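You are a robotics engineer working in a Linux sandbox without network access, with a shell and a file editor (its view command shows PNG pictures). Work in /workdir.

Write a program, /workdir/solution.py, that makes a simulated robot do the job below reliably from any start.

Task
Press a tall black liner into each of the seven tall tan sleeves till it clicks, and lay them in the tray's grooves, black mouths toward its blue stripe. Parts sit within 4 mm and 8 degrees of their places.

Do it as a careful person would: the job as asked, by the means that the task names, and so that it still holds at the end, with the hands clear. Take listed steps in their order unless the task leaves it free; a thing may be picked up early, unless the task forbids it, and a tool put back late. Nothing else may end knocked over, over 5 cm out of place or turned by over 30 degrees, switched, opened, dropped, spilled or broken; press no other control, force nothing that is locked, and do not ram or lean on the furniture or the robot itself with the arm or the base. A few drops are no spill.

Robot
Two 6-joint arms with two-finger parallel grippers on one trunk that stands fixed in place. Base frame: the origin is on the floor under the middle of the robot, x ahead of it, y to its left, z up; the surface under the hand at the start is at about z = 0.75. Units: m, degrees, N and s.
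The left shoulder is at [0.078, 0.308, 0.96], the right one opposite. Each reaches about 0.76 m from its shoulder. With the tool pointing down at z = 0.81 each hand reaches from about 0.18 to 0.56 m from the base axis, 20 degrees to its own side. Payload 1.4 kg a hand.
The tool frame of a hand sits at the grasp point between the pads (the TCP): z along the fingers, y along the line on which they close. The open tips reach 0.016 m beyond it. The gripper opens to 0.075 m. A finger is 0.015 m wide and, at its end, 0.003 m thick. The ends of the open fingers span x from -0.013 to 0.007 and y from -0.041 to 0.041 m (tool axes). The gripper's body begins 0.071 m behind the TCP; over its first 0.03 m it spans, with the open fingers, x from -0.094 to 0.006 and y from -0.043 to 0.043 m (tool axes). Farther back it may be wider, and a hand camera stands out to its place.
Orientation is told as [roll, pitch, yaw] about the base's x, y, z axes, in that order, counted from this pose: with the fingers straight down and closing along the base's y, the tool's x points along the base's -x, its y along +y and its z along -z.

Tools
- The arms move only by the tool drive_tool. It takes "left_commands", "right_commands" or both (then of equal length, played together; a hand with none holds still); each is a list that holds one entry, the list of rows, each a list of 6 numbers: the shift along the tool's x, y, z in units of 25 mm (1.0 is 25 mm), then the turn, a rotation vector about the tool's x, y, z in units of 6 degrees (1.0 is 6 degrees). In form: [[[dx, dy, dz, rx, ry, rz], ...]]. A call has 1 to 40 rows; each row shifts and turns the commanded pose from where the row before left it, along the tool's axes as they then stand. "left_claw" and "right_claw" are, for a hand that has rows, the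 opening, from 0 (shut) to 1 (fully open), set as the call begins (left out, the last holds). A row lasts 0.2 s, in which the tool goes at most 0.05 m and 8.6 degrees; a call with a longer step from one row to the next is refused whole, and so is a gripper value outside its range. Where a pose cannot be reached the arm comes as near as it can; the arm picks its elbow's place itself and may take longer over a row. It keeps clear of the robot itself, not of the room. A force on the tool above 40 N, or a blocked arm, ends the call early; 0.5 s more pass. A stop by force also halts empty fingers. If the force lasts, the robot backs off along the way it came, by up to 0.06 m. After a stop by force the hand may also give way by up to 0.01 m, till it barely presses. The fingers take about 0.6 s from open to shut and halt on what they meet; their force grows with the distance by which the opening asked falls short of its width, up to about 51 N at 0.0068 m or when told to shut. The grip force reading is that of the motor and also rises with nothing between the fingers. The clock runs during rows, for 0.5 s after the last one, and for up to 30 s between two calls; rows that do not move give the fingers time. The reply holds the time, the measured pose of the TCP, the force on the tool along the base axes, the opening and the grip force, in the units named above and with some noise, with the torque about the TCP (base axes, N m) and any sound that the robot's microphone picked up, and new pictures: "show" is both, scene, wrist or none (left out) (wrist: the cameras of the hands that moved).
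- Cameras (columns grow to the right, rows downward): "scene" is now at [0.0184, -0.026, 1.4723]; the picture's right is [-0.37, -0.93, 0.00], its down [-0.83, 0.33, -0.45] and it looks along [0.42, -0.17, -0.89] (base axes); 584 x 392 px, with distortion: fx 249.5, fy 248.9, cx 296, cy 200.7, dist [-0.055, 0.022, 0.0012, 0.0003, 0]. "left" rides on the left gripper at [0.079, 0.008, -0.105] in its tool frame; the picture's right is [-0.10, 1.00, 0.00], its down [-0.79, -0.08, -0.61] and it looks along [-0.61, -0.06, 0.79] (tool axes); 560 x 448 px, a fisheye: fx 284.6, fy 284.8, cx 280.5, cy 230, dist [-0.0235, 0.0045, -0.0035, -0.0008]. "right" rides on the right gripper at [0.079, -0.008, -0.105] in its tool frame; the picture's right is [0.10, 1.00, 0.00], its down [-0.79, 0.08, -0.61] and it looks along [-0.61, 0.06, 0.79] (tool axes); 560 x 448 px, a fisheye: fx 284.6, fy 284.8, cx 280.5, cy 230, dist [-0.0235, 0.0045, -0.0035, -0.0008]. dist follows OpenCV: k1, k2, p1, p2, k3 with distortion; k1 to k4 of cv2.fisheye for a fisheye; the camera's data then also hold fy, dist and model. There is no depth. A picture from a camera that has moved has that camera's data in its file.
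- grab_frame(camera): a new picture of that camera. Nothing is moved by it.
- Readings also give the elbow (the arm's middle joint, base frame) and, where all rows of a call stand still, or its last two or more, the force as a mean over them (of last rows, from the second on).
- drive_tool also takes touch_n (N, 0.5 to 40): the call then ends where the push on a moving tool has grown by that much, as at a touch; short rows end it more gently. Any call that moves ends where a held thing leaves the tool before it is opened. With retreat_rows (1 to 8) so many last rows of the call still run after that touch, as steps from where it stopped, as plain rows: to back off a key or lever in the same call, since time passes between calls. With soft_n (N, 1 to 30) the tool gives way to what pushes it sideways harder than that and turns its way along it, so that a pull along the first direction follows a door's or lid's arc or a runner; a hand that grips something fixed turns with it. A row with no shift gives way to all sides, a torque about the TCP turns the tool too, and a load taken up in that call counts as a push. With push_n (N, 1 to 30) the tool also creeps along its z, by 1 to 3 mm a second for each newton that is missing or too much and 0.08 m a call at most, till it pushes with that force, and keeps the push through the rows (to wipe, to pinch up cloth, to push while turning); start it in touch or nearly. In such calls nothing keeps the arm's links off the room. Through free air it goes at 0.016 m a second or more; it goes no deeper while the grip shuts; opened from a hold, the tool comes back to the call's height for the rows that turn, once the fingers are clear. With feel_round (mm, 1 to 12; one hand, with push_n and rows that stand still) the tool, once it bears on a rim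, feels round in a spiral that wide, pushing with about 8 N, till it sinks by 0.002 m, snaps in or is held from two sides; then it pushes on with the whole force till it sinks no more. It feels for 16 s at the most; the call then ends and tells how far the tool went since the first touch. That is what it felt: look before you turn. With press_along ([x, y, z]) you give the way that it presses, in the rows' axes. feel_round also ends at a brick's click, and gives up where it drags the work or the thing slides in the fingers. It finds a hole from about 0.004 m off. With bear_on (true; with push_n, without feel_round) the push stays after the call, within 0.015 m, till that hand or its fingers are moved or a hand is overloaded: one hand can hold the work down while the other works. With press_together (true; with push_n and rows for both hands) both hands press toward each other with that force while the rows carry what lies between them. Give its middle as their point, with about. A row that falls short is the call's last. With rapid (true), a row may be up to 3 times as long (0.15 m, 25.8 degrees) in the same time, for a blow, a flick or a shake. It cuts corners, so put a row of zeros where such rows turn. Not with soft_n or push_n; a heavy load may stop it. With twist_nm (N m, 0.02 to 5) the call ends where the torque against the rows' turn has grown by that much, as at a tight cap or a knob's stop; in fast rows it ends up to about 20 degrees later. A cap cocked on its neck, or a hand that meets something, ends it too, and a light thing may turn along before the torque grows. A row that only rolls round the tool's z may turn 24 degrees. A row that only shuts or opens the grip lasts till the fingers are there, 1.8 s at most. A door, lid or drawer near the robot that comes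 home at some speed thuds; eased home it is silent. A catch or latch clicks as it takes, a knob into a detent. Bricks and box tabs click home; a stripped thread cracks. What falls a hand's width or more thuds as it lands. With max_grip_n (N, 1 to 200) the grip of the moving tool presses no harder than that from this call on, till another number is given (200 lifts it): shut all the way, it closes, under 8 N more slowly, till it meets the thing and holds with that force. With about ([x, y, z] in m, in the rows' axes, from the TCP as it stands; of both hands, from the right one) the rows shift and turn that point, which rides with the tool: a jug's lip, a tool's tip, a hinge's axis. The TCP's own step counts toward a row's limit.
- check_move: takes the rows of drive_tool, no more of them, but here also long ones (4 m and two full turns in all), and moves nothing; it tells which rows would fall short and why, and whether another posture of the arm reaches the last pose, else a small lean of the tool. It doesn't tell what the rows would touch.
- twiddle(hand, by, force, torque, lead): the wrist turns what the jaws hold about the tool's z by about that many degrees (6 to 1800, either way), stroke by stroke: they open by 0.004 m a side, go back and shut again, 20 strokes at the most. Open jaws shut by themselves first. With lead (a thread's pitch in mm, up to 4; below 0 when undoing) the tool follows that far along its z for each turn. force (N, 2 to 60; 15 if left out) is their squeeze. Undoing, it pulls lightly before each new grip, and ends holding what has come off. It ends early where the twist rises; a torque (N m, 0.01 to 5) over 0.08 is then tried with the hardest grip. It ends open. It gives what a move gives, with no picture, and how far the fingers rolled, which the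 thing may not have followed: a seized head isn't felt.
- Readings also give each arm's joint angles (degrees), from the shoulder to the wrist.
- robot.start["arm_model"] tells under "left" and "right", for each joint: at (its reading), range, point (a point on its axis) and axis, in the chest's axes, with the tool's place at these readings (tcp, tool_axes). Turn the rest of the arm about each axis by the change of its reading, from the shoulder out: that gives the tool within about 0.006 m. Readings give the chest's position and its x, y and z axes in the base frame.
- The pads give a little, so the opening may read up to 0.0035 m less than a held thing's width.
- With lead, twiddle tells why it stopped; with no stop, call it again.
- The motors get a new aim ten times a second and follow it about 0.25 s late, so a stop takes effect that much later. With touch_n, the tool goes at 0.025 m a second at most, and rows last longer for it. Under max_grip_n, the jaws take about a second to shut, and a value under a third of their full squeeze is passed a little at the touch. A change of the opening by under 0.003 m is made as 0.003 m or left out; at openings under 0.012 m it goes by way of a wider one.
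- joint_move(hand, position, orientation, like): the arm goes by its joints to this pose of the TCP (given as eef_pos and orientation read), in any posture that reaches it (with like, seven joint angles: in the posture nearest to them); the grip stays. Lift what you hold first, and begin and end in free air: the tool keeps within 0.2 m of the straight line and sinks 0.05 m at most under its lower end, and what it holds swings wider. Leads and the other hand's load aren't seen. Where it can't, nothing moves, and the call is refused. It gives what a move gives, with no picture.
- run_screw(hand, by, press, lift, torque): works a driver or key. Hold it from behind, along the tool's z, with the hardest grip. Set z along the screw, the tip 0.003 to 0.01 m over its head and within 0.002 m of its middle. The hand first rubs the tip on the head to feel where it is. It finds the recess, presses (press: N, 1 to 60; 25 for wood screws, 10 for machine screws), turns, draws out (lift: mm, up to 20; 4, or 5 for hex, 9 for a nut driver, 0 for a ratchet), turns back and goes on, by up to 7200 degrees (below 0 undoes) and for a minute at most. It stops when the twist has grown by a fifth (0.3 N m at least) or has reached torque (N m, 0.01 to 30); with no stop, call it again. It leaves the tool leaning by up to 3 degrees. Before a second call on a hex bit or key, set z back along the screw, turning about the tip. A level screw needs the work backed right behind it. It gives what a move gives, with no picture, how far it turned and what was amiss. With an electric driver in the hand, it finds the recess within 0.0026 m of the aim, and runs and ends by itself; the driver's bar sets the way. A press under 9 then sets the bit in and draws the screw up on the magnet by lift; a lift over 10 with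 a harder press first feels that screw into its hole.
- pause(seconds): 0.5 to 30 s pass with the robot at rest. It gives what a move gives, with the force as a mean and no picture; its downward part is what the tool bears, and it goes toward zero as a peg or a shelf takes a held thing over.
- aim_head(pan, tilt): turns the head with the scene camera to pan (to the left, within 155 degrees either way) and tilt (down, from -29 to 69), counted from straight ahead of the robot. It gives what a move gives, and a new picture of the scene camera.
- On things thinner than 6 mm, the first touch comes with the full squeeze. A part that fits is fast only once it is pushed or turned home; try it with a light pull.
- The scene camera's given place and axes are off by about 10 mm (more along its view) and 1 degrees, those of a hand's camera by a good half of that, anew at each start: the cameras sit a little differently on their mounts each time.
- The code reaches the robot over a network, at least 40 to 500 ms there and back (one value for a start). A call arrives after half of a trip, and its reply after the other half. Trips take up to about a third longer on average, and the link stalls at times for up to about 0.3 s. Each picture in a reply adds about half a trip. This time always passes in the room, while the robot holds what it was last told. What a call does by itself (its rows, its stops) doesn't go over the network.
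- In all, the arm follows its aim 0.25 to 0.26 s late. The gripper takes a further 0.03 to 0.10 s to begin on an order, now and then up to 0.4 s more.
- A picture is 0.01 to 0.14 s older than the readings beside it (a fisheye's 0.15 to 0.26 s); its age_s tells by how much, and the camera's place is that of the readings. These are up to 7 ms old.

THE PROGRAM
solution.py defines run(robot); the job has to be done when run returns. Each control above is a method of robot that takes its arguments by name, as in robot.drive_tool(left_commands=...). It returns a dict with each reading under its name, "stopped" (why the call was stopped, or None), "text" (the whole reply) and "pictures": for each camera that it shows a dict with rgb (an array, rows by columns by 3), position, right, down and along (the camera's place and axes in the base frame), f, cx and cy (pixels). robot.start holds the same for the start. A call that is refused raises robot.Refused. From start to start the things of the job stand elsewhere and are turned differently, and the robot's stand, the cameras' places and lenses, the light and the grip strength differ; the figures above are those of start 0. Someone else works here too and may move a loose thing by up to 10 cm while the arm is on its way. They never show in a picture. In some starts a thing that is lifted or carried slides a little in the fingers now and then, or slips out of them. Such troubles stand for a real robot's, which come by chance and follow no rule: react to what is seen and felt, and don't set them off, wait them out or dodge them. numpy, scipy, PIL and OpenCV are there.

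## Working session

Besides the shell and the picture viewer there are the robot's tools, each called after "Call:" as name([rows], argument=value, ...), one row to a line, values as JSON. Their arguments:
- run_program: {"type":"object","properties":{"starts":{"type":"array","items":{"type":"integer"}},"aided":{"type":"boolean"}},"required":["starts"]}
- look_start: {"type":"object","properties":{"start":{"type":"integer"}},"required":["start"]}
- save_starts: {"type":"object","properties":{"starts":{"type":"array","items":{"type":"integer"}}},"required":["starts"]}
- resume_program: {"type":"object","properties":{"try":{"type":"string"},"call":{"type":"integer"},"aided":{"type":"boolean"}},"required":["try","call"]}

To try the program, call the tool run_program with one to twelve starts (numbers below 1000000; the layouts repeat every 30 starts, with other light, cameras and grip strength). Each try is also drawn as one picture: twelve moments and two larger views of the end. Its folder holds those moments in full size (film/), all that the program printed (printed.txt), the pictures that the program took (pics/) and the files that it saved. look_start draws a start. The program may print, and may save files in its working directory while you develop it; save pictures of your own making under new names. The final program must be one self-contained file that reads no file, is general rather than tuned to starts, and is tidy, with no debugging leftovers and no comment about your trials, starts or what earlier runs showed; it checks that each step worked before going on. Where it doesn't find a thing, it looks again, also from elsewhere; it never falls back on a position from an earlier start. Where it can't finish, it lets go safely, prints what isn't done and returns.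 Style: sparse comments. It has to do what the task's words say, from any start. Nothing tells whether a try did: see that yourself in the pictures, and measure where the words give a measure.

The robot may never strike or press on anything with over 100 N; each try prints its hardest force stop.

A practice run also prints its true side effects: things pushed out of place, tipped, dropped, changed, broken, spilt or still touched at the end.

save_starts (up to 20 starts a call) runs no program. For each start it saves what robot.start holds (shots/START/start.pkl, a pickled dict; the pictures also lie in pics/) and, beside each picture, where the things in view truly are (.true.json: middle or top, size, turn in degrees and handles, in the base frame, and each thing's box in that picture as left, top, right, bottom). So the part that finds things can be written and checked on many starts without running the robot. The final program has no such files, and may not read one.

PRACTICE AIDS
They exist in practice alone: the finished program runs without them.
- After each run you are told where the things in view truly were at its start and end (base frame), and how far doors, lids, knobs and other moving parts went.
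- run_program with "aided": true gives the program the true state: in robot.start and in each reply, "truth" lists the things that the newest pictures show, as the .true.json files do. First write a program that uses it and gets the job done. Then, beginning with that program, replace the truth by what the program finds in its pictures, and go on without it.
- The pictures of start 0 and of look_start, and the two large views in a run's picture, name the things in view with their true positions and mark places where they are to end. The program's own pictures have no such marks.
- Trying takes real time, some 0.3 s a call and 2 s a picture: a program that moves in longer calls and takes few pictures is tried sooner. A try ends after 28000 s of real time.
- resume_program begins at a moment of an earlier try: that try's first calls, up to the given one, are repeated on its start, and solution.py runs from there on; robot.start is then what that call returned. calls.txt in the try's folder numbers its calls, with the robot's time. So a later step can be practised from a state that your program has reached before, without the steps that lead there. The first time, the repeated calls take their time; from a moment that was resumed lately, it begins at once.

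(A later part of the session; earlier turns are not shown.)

View /workdir/view/a.png

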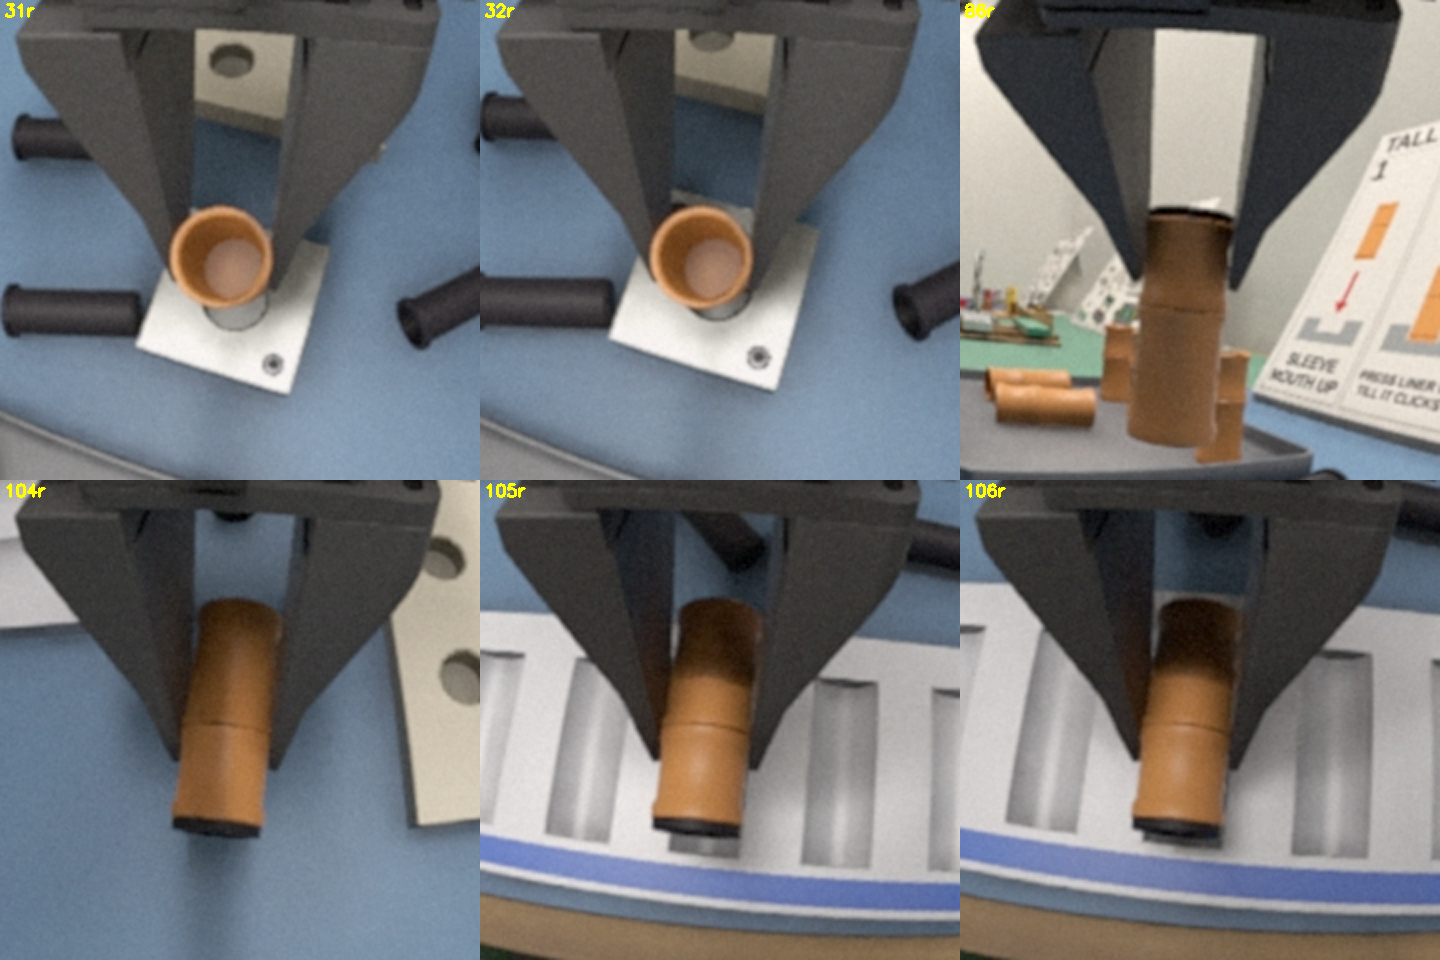

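```bash
cd /workdir; ls; wc -l src/*.py dev/*.py; cat mk.sh; cat src/m0_geom.py src/m1_view.py
```

```text
__pycache__
dev
lay.py
mk.sh
pics
runs
shots
solution.py
src
start0
view
   145 src/m0_geom.py
   438 src/m1_view.py
   194 src/m2_parts.py
   227 src/m3_room.py
   192 src/m4_arm.py
   125 src/m5_look.py
   167 src/m6_hand.py
   284 src/m7_job.py
    20 dev/a1.py
    22 dev/a2.py
    25 dev/a3.py
     8 dev/a4.py
    27 dev/a5.py
    42 dev/a6.py
    19 dev/a7.py
    56 dev/a8.py
     6 dev/a9.py
    17 dev/base.py
    67 dev/cam.py
    59 dev/common.py
     9 dev/crop.py
    34 dev/e1.py
    24 dev/e2.py
    27 dev/e3.py
    11 dev/e4.py
    30 dev/e5.py
    65 dev/harness.py
    43 dev/kin.py
    84 dev/lib.py
    24 dev/p1.py
    10 dev/pic.py
    10 dev/rec.py
    18 dev/sheet.py
    18 dev/stiff.py
     6 dev/sub.py
    13 dev/t1.py
    47 dev/t10.py
    21 dev/t11.py
    10 dev/t12.py
    11 dev/t13.py
    37 dev/t14.py
     5 dev/t15.py
    10 dev/t2.py
    45 dev/t3.py
    33 dev/t4.py
    26 dev/t5.py
    20 dev/t6.py
    32 dev/t7.py
    17 dev/t8.py
    26 dev/t9.py
    27 dev/x1.py
    36 dev/x10.py
    63 dev/x2.py
    40 dev/x3.py
    54 dev/x4.py
    43 dev/x5.py
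    54 dev/x6.py
    34 dev/x7.py
    38 dev/x8.py
    40 dev/x9.py
  3335 total
#!/bin/sh
cd /workdir; cat src/m*.py dev/harness.py dev/common.py dev/$1.py > solution.py
echo "RESUME, UNSURE = ('$2', ${3:-0}, ${4:-0}), ${5:-0}" >> solution.py
python -m py_compile solution.py
"""Presses a liner into each of seven sleeves and lays the cases in the grooved tray.

The arms' readings are off by degrees, so both arms are first calibrated with their hand cameras
against the tray, the rack and the nest. Poses are 4x4 matrices in a frame whose table top is at TABLE.
"""
import cv2
import numpy as np
from scipy.spatial.transform import Rotation

WANTED = 7
TABLE = 0.75
EX, EY, UP = np.eye(3)
DEG = np.pi / 180


class Trouble(Exception):
    """A step did not work."""


# ---------------------------------------------------------------- geometry

def unit(v):
    v = np.asarray(v, float)
    return v / (np.linalg.norm(v, axis=-1, keepdims=True) + 1e-12)


def norm(v):
    return np.linalg.norm(v, axis=-1)


def dot(a, b):
    return np.sum(np.multiply(a, b), axis=-1)


def rot(v):
    v = np.asarray(v, float)
    return Rotation.from_rotvec(v.reshape(-1, 3)).as_matrix().reshape(v.shape[:-1] + (3, 3))


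def rotvec(R):
    return Rotation.from_matrix(R.reshape(-1, 3, 3)).as_rotvec().reshape(R.shape[:-2] + (3,))


def about(axis, angle):
    return rot(np.asarray(angle, float)[..., None] * axis)


def pose(R=np.eye(3), p=np.zeros(3)):
    R, p = np.asarray(R, float), np.asarray(p, float)
    T = np.zeros(np.broadcast_shapes(R.shape[:-2], p.shape[:-1]) + (4, 4))
    T[..., :3, :3], T[..., :3, 3], T[..., 3, 3] = R, p, 1
    return T


def inverse(T):
    R = np.swapaxes(T[..., :3, :3], -1, -2)
    return pose(R, -turned(R, T[..., :3, 3]))


def turned(R, v):
    return np.einsum('...ij,...j->...i', R[..., :3, :3], v)


def carried(T, points):
    return points @ np.swapaxes(T[..., :3, :3], -1, -2) + T[..., None, :3, 3]


def shifted(T, d):
    return pose(T[..., :3, :3], T[..., :3, 3] + d)


def twist(x):
    return pose(rot(x[..., 3:6]), x[..., :3])


def between(A, B, t):
    t = np.asarray(t, float)[..., None]
    return pose(A[:3, :3] @ rot(t * rotvec(A[:3, :3].T @ B[:3, :3])), A[:3, 3] + t * (B[:3, 3] - A[:3, 3]))


def heading(yaw):
    return np.stack([np.cos(yaw), np.sin(yaw), np.zeros_like(yaw)], -1)


def frame_of(axis, centre=np.zeros(3)):
    """A pose with z along the axis; unless that is steep, y is level and x points up."""
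    y = unit(np.cross(axis, UP if abs(axis[2]) < 0.9 else EX))
    return pose(np.stack([np.cross(y, axis), y, axis], 1), centre)


def grid(*axes):
    return np.stack(np.meshgrid(*axes, indexing='ij'), -1).reshape(-1, len(axes))


# ---------------------------------------------------------------- arm kinematics

DOWNWARD = np.diag([-1.0, 1.0, -1.0])
FLANGE = np.array([[0.0, 0, 1], [0, 1, 0], [-1, 0, 0]])
HIP, UPPER_ARM, FOREARM, WRIST = 0.02, 0.264, np.array([0.245, 0, 0.06]), 0.0741
WRIST_TO_TCP = np.array([0.044, 0, 0.1663])
LOWEST = np.array([-145, -88, -88, -88, -88, -118]) * DEG
HIGHEST = np.array([145, 118, 85, 88, 88, 118]) * DEG


def chain(q):
    """Elbow, wrist pitch joint, wrist frame and tool pose in the shoulder's frame."""
    swing = about(UP, q[..., 0])
    R1, R2, R3 = (swing @ about(EY, np.sum(q[..., 1:k], -1)) for k in (2, 3, 4))
    elbow = HIP * swing[..., 0] + UPPER_ARM * R1[..., 2]
    pitch = elbow + R2 @ FOREARM
    wrist = pose(R3, pitch + WRIST * R3[..., 0])
    R = R3 @ about(UP, q[..., 4]) @ about(EX, q[..., 5]) @ FLANGE
    return elbow, pitch, wrist, pose(R, wrist[..., :3, 3] + R @ WRIST_TO_TCP)


def forward(q):
    return chain(q)[3]


def backward(T):
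    """Joint angles with the elbow up, and the reach that is left over."""
    w = T[..., :3, 3] - T[..., :3, :3] @ WRIST_TO_TCP
    swing = np.arctan2(w[..., 1], w[..., 0])
    M = about(UP, -swing) @ T[..., :3, :3] @ FLANGE.T
    pitch = np.arctan2(-M[..., 2, 0], M[..., 0, 0])
    pitch = np.where(pitch < -np.pi / 2, pitch + 2 * np.pi, pitch)
    r = np.hypot(w[..., 0], w[..., 1]) - HIP - WRIST * np.cos(pitch)
    z = w[..., 2] + WRIST * np.sin(pitch)
    span, fore = np.hypot(r, z), norm(FOREARM)
    bend = np.arccos(np.clip((span ** 2 - UPPER_ARM ** 2 - fore ** 2) / (2 * UPPER_ARM * fore), -1, 1))
    shoulder = np.arctan2(r, z) - np.arctan2(fore * np.sin(bend), UPPER_ARM + fore * np.cos(bend))
    elbow = bend - np.arctan2(FOREARM[0], FOREARM[2])
    q = [swing, shoulder, elbow, pitch - shoulder - elbow,
         np.arcsin(np.clip(M[..., 1, 0], -1, 1)), np.arctan2(-M[..., 1, 2], M[..., 1, 1])]
    return np.stack(q, -1), UPPER_ARM + fore - span


def read_joints(reply, side):
    q = (np.delete(reply[side + '_joint angles'], 2) - np.array([0, 0, 90, 0, 90, 0])) * DEG
    return q * ([1, 1, 1, 1, -1, 1] if side == 'right' else [-1, 1, 1, 1, 1, -1])


def read_pose(reply, side):
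    R = Rotation.from_euler('xyz', reply[side + '_orientation'], degrees=True).as_matrix()
    return pose(R @ DOWNWARD, reply[side + '_eef_pos'])


# ---------------------------------------------------------------- pictures and edge fits

FINGER_BACK = np.array([[6.9, 3.1, 14], [6.8, 4.3, 8], [6.8, 5.7, 0], [6.7, 7.5, -10], [6.9, 11.4, -20],
                        [6.9, 15.6, -30], [6.8, 20.0, -40], [7.1, 23.6, -50]]) / 1000
FINGER_SLOPE = np.array([[-10.1, 0.1, 10], [-19.2, 0.3, 0], [-28.9, 1.0, -10], [-37.6, 1.6, -20],
                         [-46.2, 2.1, -30]]) / 1000
FINGER_END = np.array([[7, 0, 16], [7, 3, 16], [-4, 0, 16], [-4, 3, 16]]) / 1000
FINGER_ROOT = np.array([[7, 25, -58], [7, 26, -68], [7, 3, -68], [-62, 3, -45], [-62, 25, -68]]) / 1000


def on_finger(points, opening, side):
    return (points + EY * opening / 2) * [1, side, 1]


def finger_pieces(opening):
    pieces = (np.vstack([FINGER_END, FINGER_BACK[:4], FINGER_SLOPE[:3]]),
              np.vstack([FINGER_BACK[3:], FINGER_SLOPE[2:], FINGER_ROOT]))
    return [on_finger(piece, opening, side) for side in (-1, 1) for piece in pieces]


def finger_edges(opening):
    rows = []
    for side in (-1, 1):
        for line, outward in ((FINGER_BACK, side), (FINGER_SLOPE, -side)):
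            line = on_finger(line, opening, side)
            rows += [(a + t * (b - a), unit(b - a), outward * EY) for a, b in zip(line, line[1:]) for t in (0.25, 0.75)]
        rows += 4 * [(on_finger(FINGER_END[:2].mean(0), opening, side), EY, np.array([0.6, 0, 0.8]))]
    return np.swapaxes(np.array(rows), 0, 1)


def sample(image, uv):
    flat = np.asarray(uv, np.float32).reshape(-1, 2)
    count = len(flat)
    flat = np.vstack([flat, np.zeros((-count % 1024 + 1024, 2), np.float32)]).reshape(-1, 1024, 2)
    values = cv2.remap(image, flat, None, cv2.INTER_LINEAR).reshape((-1,) + image.shape[2:])
    return values[:count].reshape(np.shape(uv)[:-1] + image.shape[2:])


def linearised(misfit, x, scale):
    """Robust normal equations of a function that takes a batch of parameter vectors."""
    r = misfit(x + np.vstack([np.zeros(len(x)), 1e-6 * np.eye(len(x))]))
    J = (r[1:] - r[0]) / 1e-6
    weighted = J / (scale ** 2 + 2 * r[0] ** 2)
    return weighted @ J.T, weighted @ r[0]


class View:
    """A hand camera's picture. T is the camera's pose and tool the hand's; the pixels in unmasked show
    neither arm, those in free show nothing that the arms hold either."""

    def __init__(self, arm, reply, in_the_way=(), loads=()):
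        picture = reply['pictures'][arm.side]
        self.arm, self.opening = arm, reply[arm.side + '_opening']
        self.joints, self.rest = arm.readings(reply)
        self.slack = np.zeros(6)
        self.focal = np.array([picture['f'], picture['fy']])
        self.middle = np.array([picture['cx'], picture['cy']])
        self.lens = np.r_[np.asarray(picture['dist'], float)[::-1], 1]
        self.rgb = cv2.GaussianBlur(picture['rgb'].astype(np.float32), (0, 0), 0.7)
        self.red, _, blue = cv2.split(self.rgb)
        self.light = np.maximum(self.red, blue)
        self.warmth, self.dark = self.red - blue, -self.light
        self.marks, self.finger_marks = {}, None
        self.in_the_way, self.loads = in_the_way, loads
        self.place()

    def place(self, margin=3):
        self.tool = self.arm.true_pose(self.joints + self.slack) @ self.rest
        self.T = self.tool @ self.arm.mount()
        self.lit = np.zeros(self.red.shape, np.uint8)
        cv2.circle(self.lit, tuple(int(c) for c in self.middle), int(1.06 * self.focal[0]), 1, -1)
        self.lit[:2], self.lit[-2:], self.lit[:, :2], self.lit[:, -2:] = 0, 0, 0, 0
        hands, loads = np.zeros((2,) + self.lit.shape, np.uint8)
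        for piece in [*finger_pieces(self.opening), grid([-0.07, 0.007], np.linspace(-0.05, 0.05, 7), [-0.066, -0.09])]:
            self.fill(hands, carried(self.tool, piece))
        hands[int(self.pixels(carried(self.tool, np.array([[0.007, 0, -0.075]])))[0, 1]):] = 1
        for mask, pieces in ((hands, self.in_the_way), (loads, self.loads)):
            for piece in pieces:
                if unit(piece.mean(0) - self.T[:3, 3]) @ self.T[:3, 2] > 0.2:
                    self.fill(mask, piece)
        disc = cv2.getStructuringElement(cv2.MORPH_ELLIPSE, (2 * margin + 1,) * 2)
        self.unmasked = (self.lit & (1 - cv2.dilate(hands, disc))).astype(np.float32)
        self.free = self.unmasked * (1 - cv2.dilate(loads, disc))

    def fill(self, mask, points, value=1):
        cv2.fillConvexPoly(mask, cv2.convexHull(np.round(self.pixels(points)).astype(np.int32)), value)

    def pixels(self, points, T=None):
        q = carried(inverse(self.T if T is None else T), np.asarray(points))
        r = np.hypot(q[..., 0], q[..., 1]) + 1e-12
        angle = np.minimum(np.arctan2(r, q[..., 2]), 1.4)
        return self.middle + self.focal * q[..., :2] * (angle * np.polyval(self.lens, angle ** 2) / r)[..., None]

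    def values(self, image, points):
        return sample(image, self.pixels(points))

    def sees(self, points):
        return self.values(self.free, points) > 0.99

    def across(self, points, tangents, outward):
        """The pixels of edge points and their unit normals, pointing out of the thing."""
        at = self.pixels(points)
        normal = unit(self.pixels(points + 1e-4 * tangents) - at)[..., ::-1] * [1, -1]
        return at, normal * np.where(dot(normal, self.pixels(points + 1e-4 * outward) - at) < 0, -1, 1)[..., None]

    def edges(self, image, at, normal, reach, least, mask=None):
        """Seeks along each normal where the image falls most. Gives: in view, found, and the pixel."""
        steps = np.arange(-reach - 1, reach + 1.01, 0.5)
        line = at[:, None] + normal[:, None] * steps[:, None]
        along = normal[:, None, ::-1] * [1, -1]
        profile = (sample(image, line - along) + sample(image, line) + sample(image, line + along)) / 3
        free = sample(self.free if mask is None else mask, line) > 0.99
        fall = (profile[:, :-2] - profile[:, 2:]) * (free[:, :-2] & free[:, 2:])
        best = np.clip(np.argmax(fall * (1 - 0.4 * (steps[1:-1] / reach) ** 2), 1), 1, len(steps) - 4)
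        rows = np.arange(len(at))
        a, b, c = (fall[rows, best + k] for k in (-1, 0, 1))
        offset = steps[best + 1] + np.clip(0.25 * (a - c) / np.minimum(a - 2 * b + c, -1e-6), -0.5, 0.5)
        seen = free[:, len(steps) // 2 - 2:len(steps) // 2 + 3].all(1)
        found = seen & (b > least) & (b > 0.9 * np.maximum(a, c)) & (np.minimum(a, c) > 0)
        return seen, found, at + normal * offset[:, None]


# ---------------------------------------------------------------- the fixtures

def rectangle(x, y, half_x, half_y, sign=1):
    rows = []
    for side in (-1, 1):
        rows += [((x + side * half_x, y + t, 0), sign * side * EX) for t in spaced(half_y)]
        rows += [((x + t, y + side * half_y, 0), sign * side * EY) for t in spaced(half_x)]
    return rows


def spaced(half, step=0.007):
    return np.linspace(0.003 - half, half - 0.003, max(2, int(2 * half / step)))


def hole(x, y, radius):
    return [((x + radius * d[0], y + radius * d[1], 0), -d) for d in heading(np.arange(8) * np.pi / 4)]


class Fixture:
    """A bright block on the table, known by the edges of its top. where is (x, y, yaw)."""

    def __init__(self, half, height, inner_edges, loose=True):
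        self.half, self.top, self.loose = np.array(half), TABLE + height, loose
        outline = rectangle(0, 0, *half)
        self.points, self.outward = np.swapaxes(np.array(outline + inner_edges, float), 0, 1)
        self.outline = np.arange(len(self.points)) < len(outline)
        ends = np.abs(self.outward[:, 0]) > 0.5
        self.groups = [g for g in (self.outline & ends, self.outline & ~ends, ~self.outline) if g.any()]
        self.where = None

    def frame(self, where=None):
        where = self.where if where is None else where
        return pose(about(UP, where[..., 2]), where * [1, 1, 0] + self.top * UP)

    def across(self, view):
        T = self.frame()
        outward = turned(T, self.outward)
        return view.across(carried(T, self.points), np.cross(UP, outward), outward)

    def guesses(self, view, scales=(1,)):
        """The likeliest places in a picture, from a template match on its top view."""
        cell, corner = 0.003, np.array([0.08, -0.62])
        xy = corner + cell * np.moveaxis(np.mgrid[:250, :380], 0, -1)
        uv = view.pixels(np.dstack([xy, np.full(xy.shape[:2], self.top)]))
        free = (sample(view.free, uv) > 0.99).astype(np.float32)
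        bright = np.log(sample(view.red, uv) + 25)
        bright = cv2.GaussianBlur(np.clip(bright - np.median(bright[free > 0]), 0, 0.6) * free, (0, 0), 1)
        bright += 0.3 * (1 - cv2.GaussianBlur(free, (0, 0), 1))
        size = int(norm(self.half) * 1.25 / cell) + 4
        depths = np.where(self.outline, 0.005, 0.003)[:, None]
        best, choice = np.full(free.shape, -1, np.float32), np.zeros(free.shape + (2,))
        for scale, yaw in grid(scales, np.arange(-180, 180, 4) * DEG):
            kernel = np.zeros((2 * size + 1,) * 2, np.float32)
            for sign in (-1, 1):
                p = (self.points + sign * depths * self.outward) @ about(UP, yaw).T * scale
                np.add.at(kernel, tuple(np.round(p[:, :2] / cell).astype(int).T + size), -sign / len(p))
            score = cv2.filter2D(bright, -1, kernel)
            choice[score > best] = yaw, scale
            best = np.maximum(best, score)
        for _ in range(4):
            i, j = np.unravel_index(np.argmax(best), best.shape)
            yield np.r_[xy[i, j], choice[i, j, 0]]
            best[max(i - 8, 0):i + 9, max(j - 8, 0):j + 9] = -1


def fixtures():
    """The tray's stripe lies toward its own -y."""
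    holes = [(x, 0.026) for x in (-0.078, -0.026, 0.026, 0.078)] + [(x, -0.026) for x in (-0.052, 0, 0.052)]
    return (Fixture((0.165, 0.05), 0.012, rectangle(0, -0.0418, 0.158, 0.0046, -1)),
            Fixture((0.104, 0.052), 0.016, [e for x, y in holes for e in hole(x, y, 0.0107)]),
            Fixture((0.0297, 0.0297), 0.018, [], loose=False))


# ---------------------------------------------------------------- calibration

ARM_DOUBT = np.r_[[0.012] * 3, [1.5 * DEG] * 3, [2 * DEG] * 3, [4 * DEG] * 3, [0.007] * 3, [0.7 * DEG] * 3,
                  [0.5 * DEG] * 4]
SLACK = np.array([0.1, 0.08, 0.08, 0.15, 0.15, 0.15]) * DEG


class ArmModel:
    """Turns readings into true poses. errors: base (6), joint zeros (6), camera mount (6), sag (4)."""

    def __init__(self, start, side):
        self.side, self.sign = side, 1 if side == 'left' else -1
        chest = pose(np.array(start['chest axes']).T, start['chest position'])
        self.shoulder = chest @ pose(p=[0.06, 0.3 * self.sign, 0])
        self.errors = np.zeros(len(ARM_DOUBT))
        picture = start['pictures'][side]
        axes = Rotation.from_matrix(np.array([picture[k] for k in ('right', 'down', 'along')]).T).as_matrix()
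        self.nominal_mount = inverse(read_pose(start, side)) @ pose(axes, picture['position'])

    def readings(self, reply):
        """The joint angles, and the small pose that makes up for their rounding."""
        q = read_joints(reply, self.side)
        return q, inverse(self.shoulder @ forward(q)) @ read_pose(reply, self.side)

    def bent(self, q, errors):
        pitch = np.cumsum(q[..., 1:4], -1)
        fore, hand = np.cos(pitch[..., 1]), np.cos(pitch[..., 2]) * np.cos(q[..., 4])
        load = np.stack([np.sin(pitch[..., 0]) + fore - 1.2, fore - 0.7, hand - 0.3,
                         np.sin(pitch[..., 2]) * np.sin(q[..., 4])], -1)
        return errors[..., 6:12] + (errors[..., 18:22] * load) @ np.eye(6)[1:5]

    def true_pose(self, q, errors=None):
        errors = self.errors if errors is None else errors
        return self.shoulder @ twist(errors[..., :6]) @ forward(q + self.bent(q, errors))

    def joints_for(self, T):
        q, spare = backward(inverse(self.shoulder @ twist(self.errors[:6])) @ T)
        return q - self.bent(q - self.errors[6:12], self.errors), spare

    def mount(self, errors=None):
        return self.nominal_mount @ twist((self.errors if errors is None else errors)[..., 12:18])


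class Calibration:
    """A filter over both arms' errors and the fixtures' places, fed with the edges in every picture."""

    def __init__(self, arms, room):
        self.arms, self.fixtures, self.hider = arms, room.fixtures, room.hider
        doubt = np.r_[ARM_DOUBT, ARM_DOUBT, np.ones(3 * len(self.fixtures))]
        self.mean, self.covariance = np.zeros(len(doubt)), np.diag(doubt ** 2)
        self.latest = self.covariance.copy()

    def slots(self, thing):
        size = len(ARM_DOUBT)
        if thing in self.arms:
            return size * self.arms.index(thing) + np.arange(size)
        return 2 * size + 3 * self.fixtures.index(thing) + np.arange(3)

    def state(self):
        return np.concatenate([a.errors for a in self.arms]
                              + [np.zeros(3) if f.where is None else f.where for f in self.fixtures])

    def adopt(self, x):
        for arm in self.arms:
            arm.errors = x[self.slots(arm)].copy()
        for fixture in self.known():
            fixture.where = x[self.slots(fixture)].copy()

    def known(self):
        return [f for f in self.fixtures if f.where is not None]

    def restart(self, fixture, where):
        slots = self.slots(fixture)
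        fixture.where, self.mean[slots] = where.copy(), where
        self.covariance[slots], self.covariance[:, slots] = 0, 0
        self.covariance[slots, slots] = [0.01, 0.01, 1]

    def misfit(self, view):
        arm, size = view.arm, len(ARM_DOUBT)

        def residuals(x):
            mount = arm.mount(x[:, :size])
            camera = arm.true_pose(view.joints + x[:, -6:], x[:, :size]) @ view.rest @ mount
            parts = [np.zeros((len(x), 0))]
            for fixture, (chosen, at, normal) in view.marks.items():
                k = size + 3 * self.fixtures.index(fixture)
                points = carried(fixture.frame(x[:, k:k + 3]), fixture.points[chosen])
                parts.append(dot(view.pixels(points, camera) - at, normal))
            if view.finger_marks:
                points, at, normal = view.finger_marks
                parts.append(dot(view.pixels(points, mount) - at, normal))
            return np.hstack(parts)
        return residuals

    def solve(self, views, scale=0.7, rounds=2, keep=False):
        size = len(self.mean)
        x = np.concatenate([self.state()] + [v.slack for v in views])
        prior = np.diag(np.r_[np.zeros(size), np.tile(SLACK ** -2, len(views))])
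        prior[:size, :size] = np.linalg.inv(self.covariance)
        for _ in range(rounds):
            H, g = prior.copy(), prior @ (x - np.r_[self.mean, np.zeros(len(x) - size)])
            for k, view in enumerate(views):
                slots = np.r_[self.slots(view.arm), 2 * len(ARM_DOUBT):size, size + 6 * k + np.arange(6)]
                H_view, g_view = linearised(self.misfit(view), x[slots], scale)
                H[np.ix_(slots, slots)] += H_view
                g[slots] += g_view
            x = x - np.linalg.solve(H, g)
        self.adopt(x)
        for k, view in enumerate(views):
            view.slack = x[size + 6 * k:][:6]
            view.place()
        self.latest = np.linalg.inv(H)[:size, :size]
        if keep:
            self.mean, self.covariance = x[:size], self.latest.copy()

    def pin(self):
        """Ties the frame to the fixtures as they now lie, so that it doesn't drift away from the parts."""
        slots = np.concatenate([self.slots(f) for f in self.fixtures])
        information = np.linalg.inv(self.covariance)
        information[slots, slots] += np.tile([0.0001, 0.0001, 0.001], len(self.fixtures)) ** -2
        self.covariance = np.linalg.inv(information)
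        self.latest = self.covariance.copy()

    def doubt(self, arm, q):
        """How far off the things in a picture may appear at these joint angles (m)."""
        slots, size = self.slots(arm), len(ARM_DOUBT)
        errors = arm.errors + np.vstack([np.zeros(size), 1e-6 * np.eye(size)])
        spots = carried(arm.true_pose(q[..., None, :], errors) @ arm.mount(errors), 0.12 * np.array([[-1, -1, 2], [1, -1, 2]]))
        J = (spots[..., 1:, :, :] - spots[..., :1, :, :]).reshape(q.shape[:-1] + (size, 6)) / 1e-6
        known = [s for f in self.known()[:1] for s in self.slots(f)]
        covariance = self.latest[np.ix_(slots, slots)]
        if known:
            link = self.latest[np.ix_(slots, known)]
            covariance = covariance - link @ np.linalg.solve(self.latest[np.ix_(known, known)], link.T)
        return np.sqrt(np.einsum('...ik,ij,...jk->...', J, covariance, J) / 2)

    def clear(self, view, fixture):
        """Which of a fixture's edge points are neither hidden nor seen at a grazing angle."""
        points = carried(fixture.frame(), fixture.points)
        return (unit(view.T[:3, 3] - points)[:, 2] > 0.25) & ~self.hider(fixture)(view, points)

    def mark(self, view, reach, fixtures):
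        """Finds the fixtures' edges. Gives for each how many are in view and the share that lies as foreseen."""
        view.marks, result = {}, {}
        for fixture in fixtures:
            at, normal = fixture.across(view)
            seen, found, pixel = view.edges(view.red, at, normal, reach, 5)
            seen &= self.clear(view, fixture)
            found &= seen
            view.marks[fixture] = found, pixel[found], normal[found]
            good = found & (norm(pixel - at) < 0.9)
            shares = [(good[g].sum() + 2) / (seen[g].sum() + 2) + 0.15 for g in fixture.groups]
            result[fixture] = seen.mean(), min(good.sum() / max(seen.sum(), 1), *shares)
        return result

    def lock(self, view, fixtures, reaches, others=()):
        for reach in reaches:
            self.mark(view, reach, fixtures)
            self.solve([*others, view], max(0.7, reach / 3))
        return self.mark(view, 2, fixtures)

    def aim(self, view, span):
        """Turns the camera's assumed pose until the known fixtures roughly cover their pictures."""
        points, outward = (np.vstack([f(x) for x in self.known()])[::2] for f in (
            lambda x: carried(x.frame(), x.points[x.outline]), lambda x: turned(x.frame(), x.outward[x.outline])))
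        image, pivot = cv2.GaussianBlur(np.log(view.red + 25), (0, 0), 2), pose(p=0.13 * UP)
        for step in (span / 6, span / 18):
            tries = view.T @ pivot @ pose(rot(grid(*[np.arange(-6, 7) * step] * 3))) @ inverse(pivot)
            inner, outer = (view.pixels(points + d * outward, tries) for d in (-0.004, 0.004))
            fall = np.clip(sample(image, inner) - sample(image, outer), -0.3, 0.5)
            view.T = tries[np.argmax(np.sum(fall * sample(view.free, inner) * sample(view.free, outer), 1))]

    def find_fingers(self, view):
        points, tangents, outward = finger_edges(view.opening)
        arm, slots = view.arm, self.slots(view.arm)
        lit = view.lit.astype(np.float32)
        if view.finger_marks is None and self.covariance[slots[12], slots[12]] > 0.003 ** 2:
            tries = arm.mount() @ pose(p=grid(*[np.arange(-10, 11) * 0.002] * 2, np.arange(-4, 5) * 0.005))
            inner, outer = (view.pixels(points + d * outward, tries) for d in (-0.0015, 0.0015))
            fall = np.minimum(np.log(sample(view.light, outer) + 15) - np.log(sample(view.light, inner) + 15), 0.8)
            mount = tries[np.argmax(np.sum(fall - sample(view.light, inner) / 200, 1))]
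        else:
            mount = arm.mount()
        for reach in (5, 3, 2):
            view.tool = view.T @ inverse(mount)
            at, normal = view.across(carried(view.tool, points), turned(view.tool, tangents), turned(view.tool, outward))
            _, found, pixel = view.edges(view.dark, at, normal, reach, 5, lit)
            view.finger_marks = points[found], pixel[found], normal[found]
            H, g = linearised(lambda x: dot(view.pixels(points[found], mount @ twist(x)) - pixel[found], normal[found]),
                              np.zeros(6), reach / 3)
            mount = mount @ twist(-np.linalg.solve(H + np.diag(ARM_DOUBT[12:18] ** -2), g))
        return mount

    def snapshot(self, views):
        """Gives a function that undoes what is learnt from now on."""
        state, places = self.state(), [f.where for f in self.fixtures]
        beliefs = self.mean.copy(), self.covariance.copy(), self.latest.copy()
        fits = [(v, v.slack.copy(), dict(v.marks)) for v in views]

        def undo():
            self.adopt(state)
            self.mean, self.covariance, self.latest = (b.copy() for b in beliefs)
            for fixture, where in zip(self.fixtures, places):
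                fixture.where = where
            for view, slack, marks in fits:
                view.slack, view.marks = slack.copy(), dict(marks)
                view.place()
        return undo

    def find(self, fixture, view, others=(), scales=(1,)):
        """Seeks a fixture anywhere in the picture."""
        undo = self.snapshot([*others, view])
        rest = [f for f in view.marks if f is not fixture]
        for where in list(fixture.guesses(view, scales)):
            self.restart(fixture, where)
            for other in others:
                other.marks.pop(fixture, None)
            in_view, share = self.lock(view, rest + [fixture], (9, 6, 4, 3, 2), others)[fixture]
            if in_view > 0.5 and share > 0.75 and all(view.marks[fixture][0][g].sum() > 7 for g in fixture.groups):
                return True
            undo()
        return False

    def locate(self, view, others=()):
        """Fits the view to the fixtures that it shows. Gives those that aren't where they should be."""
        undo = self.snapshot([*others, view])
        doubt = self.doubt(view.arm, view.joints)
        shown = [f for f, (in_view, _) in self.mark(view, 2, self.known()).items() if in_view > 0.15 or doubt > 0.01]
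        amiss = []
        for span in (0, 5 * DEG, 14 * DEG)[:2 + (doubt > 0.005)] if shown else ():
            if span:
                self.aim(view, span)
            result = self.lock(view, shown, (9, 6, 4, 3, 2) if doubt > 0.003 else (5, 3, 2), others)
            good = [f for f, (in_view, share) in result.items() if in_view > 0.15 and share > 0.7]
            amiss = [f for f, (in_view, share) in result.items() if in_view > 0.4 and share < 0.5 and f.loose]
            if good and (doubt < 0.005 or (not amiss and sum(result[f][0] for f in good if f.loose) > 0.55)):
                self.lock(view, good, (2,), others)
                return amiss
            undo()
        view.marks = {}
        return amiss
```

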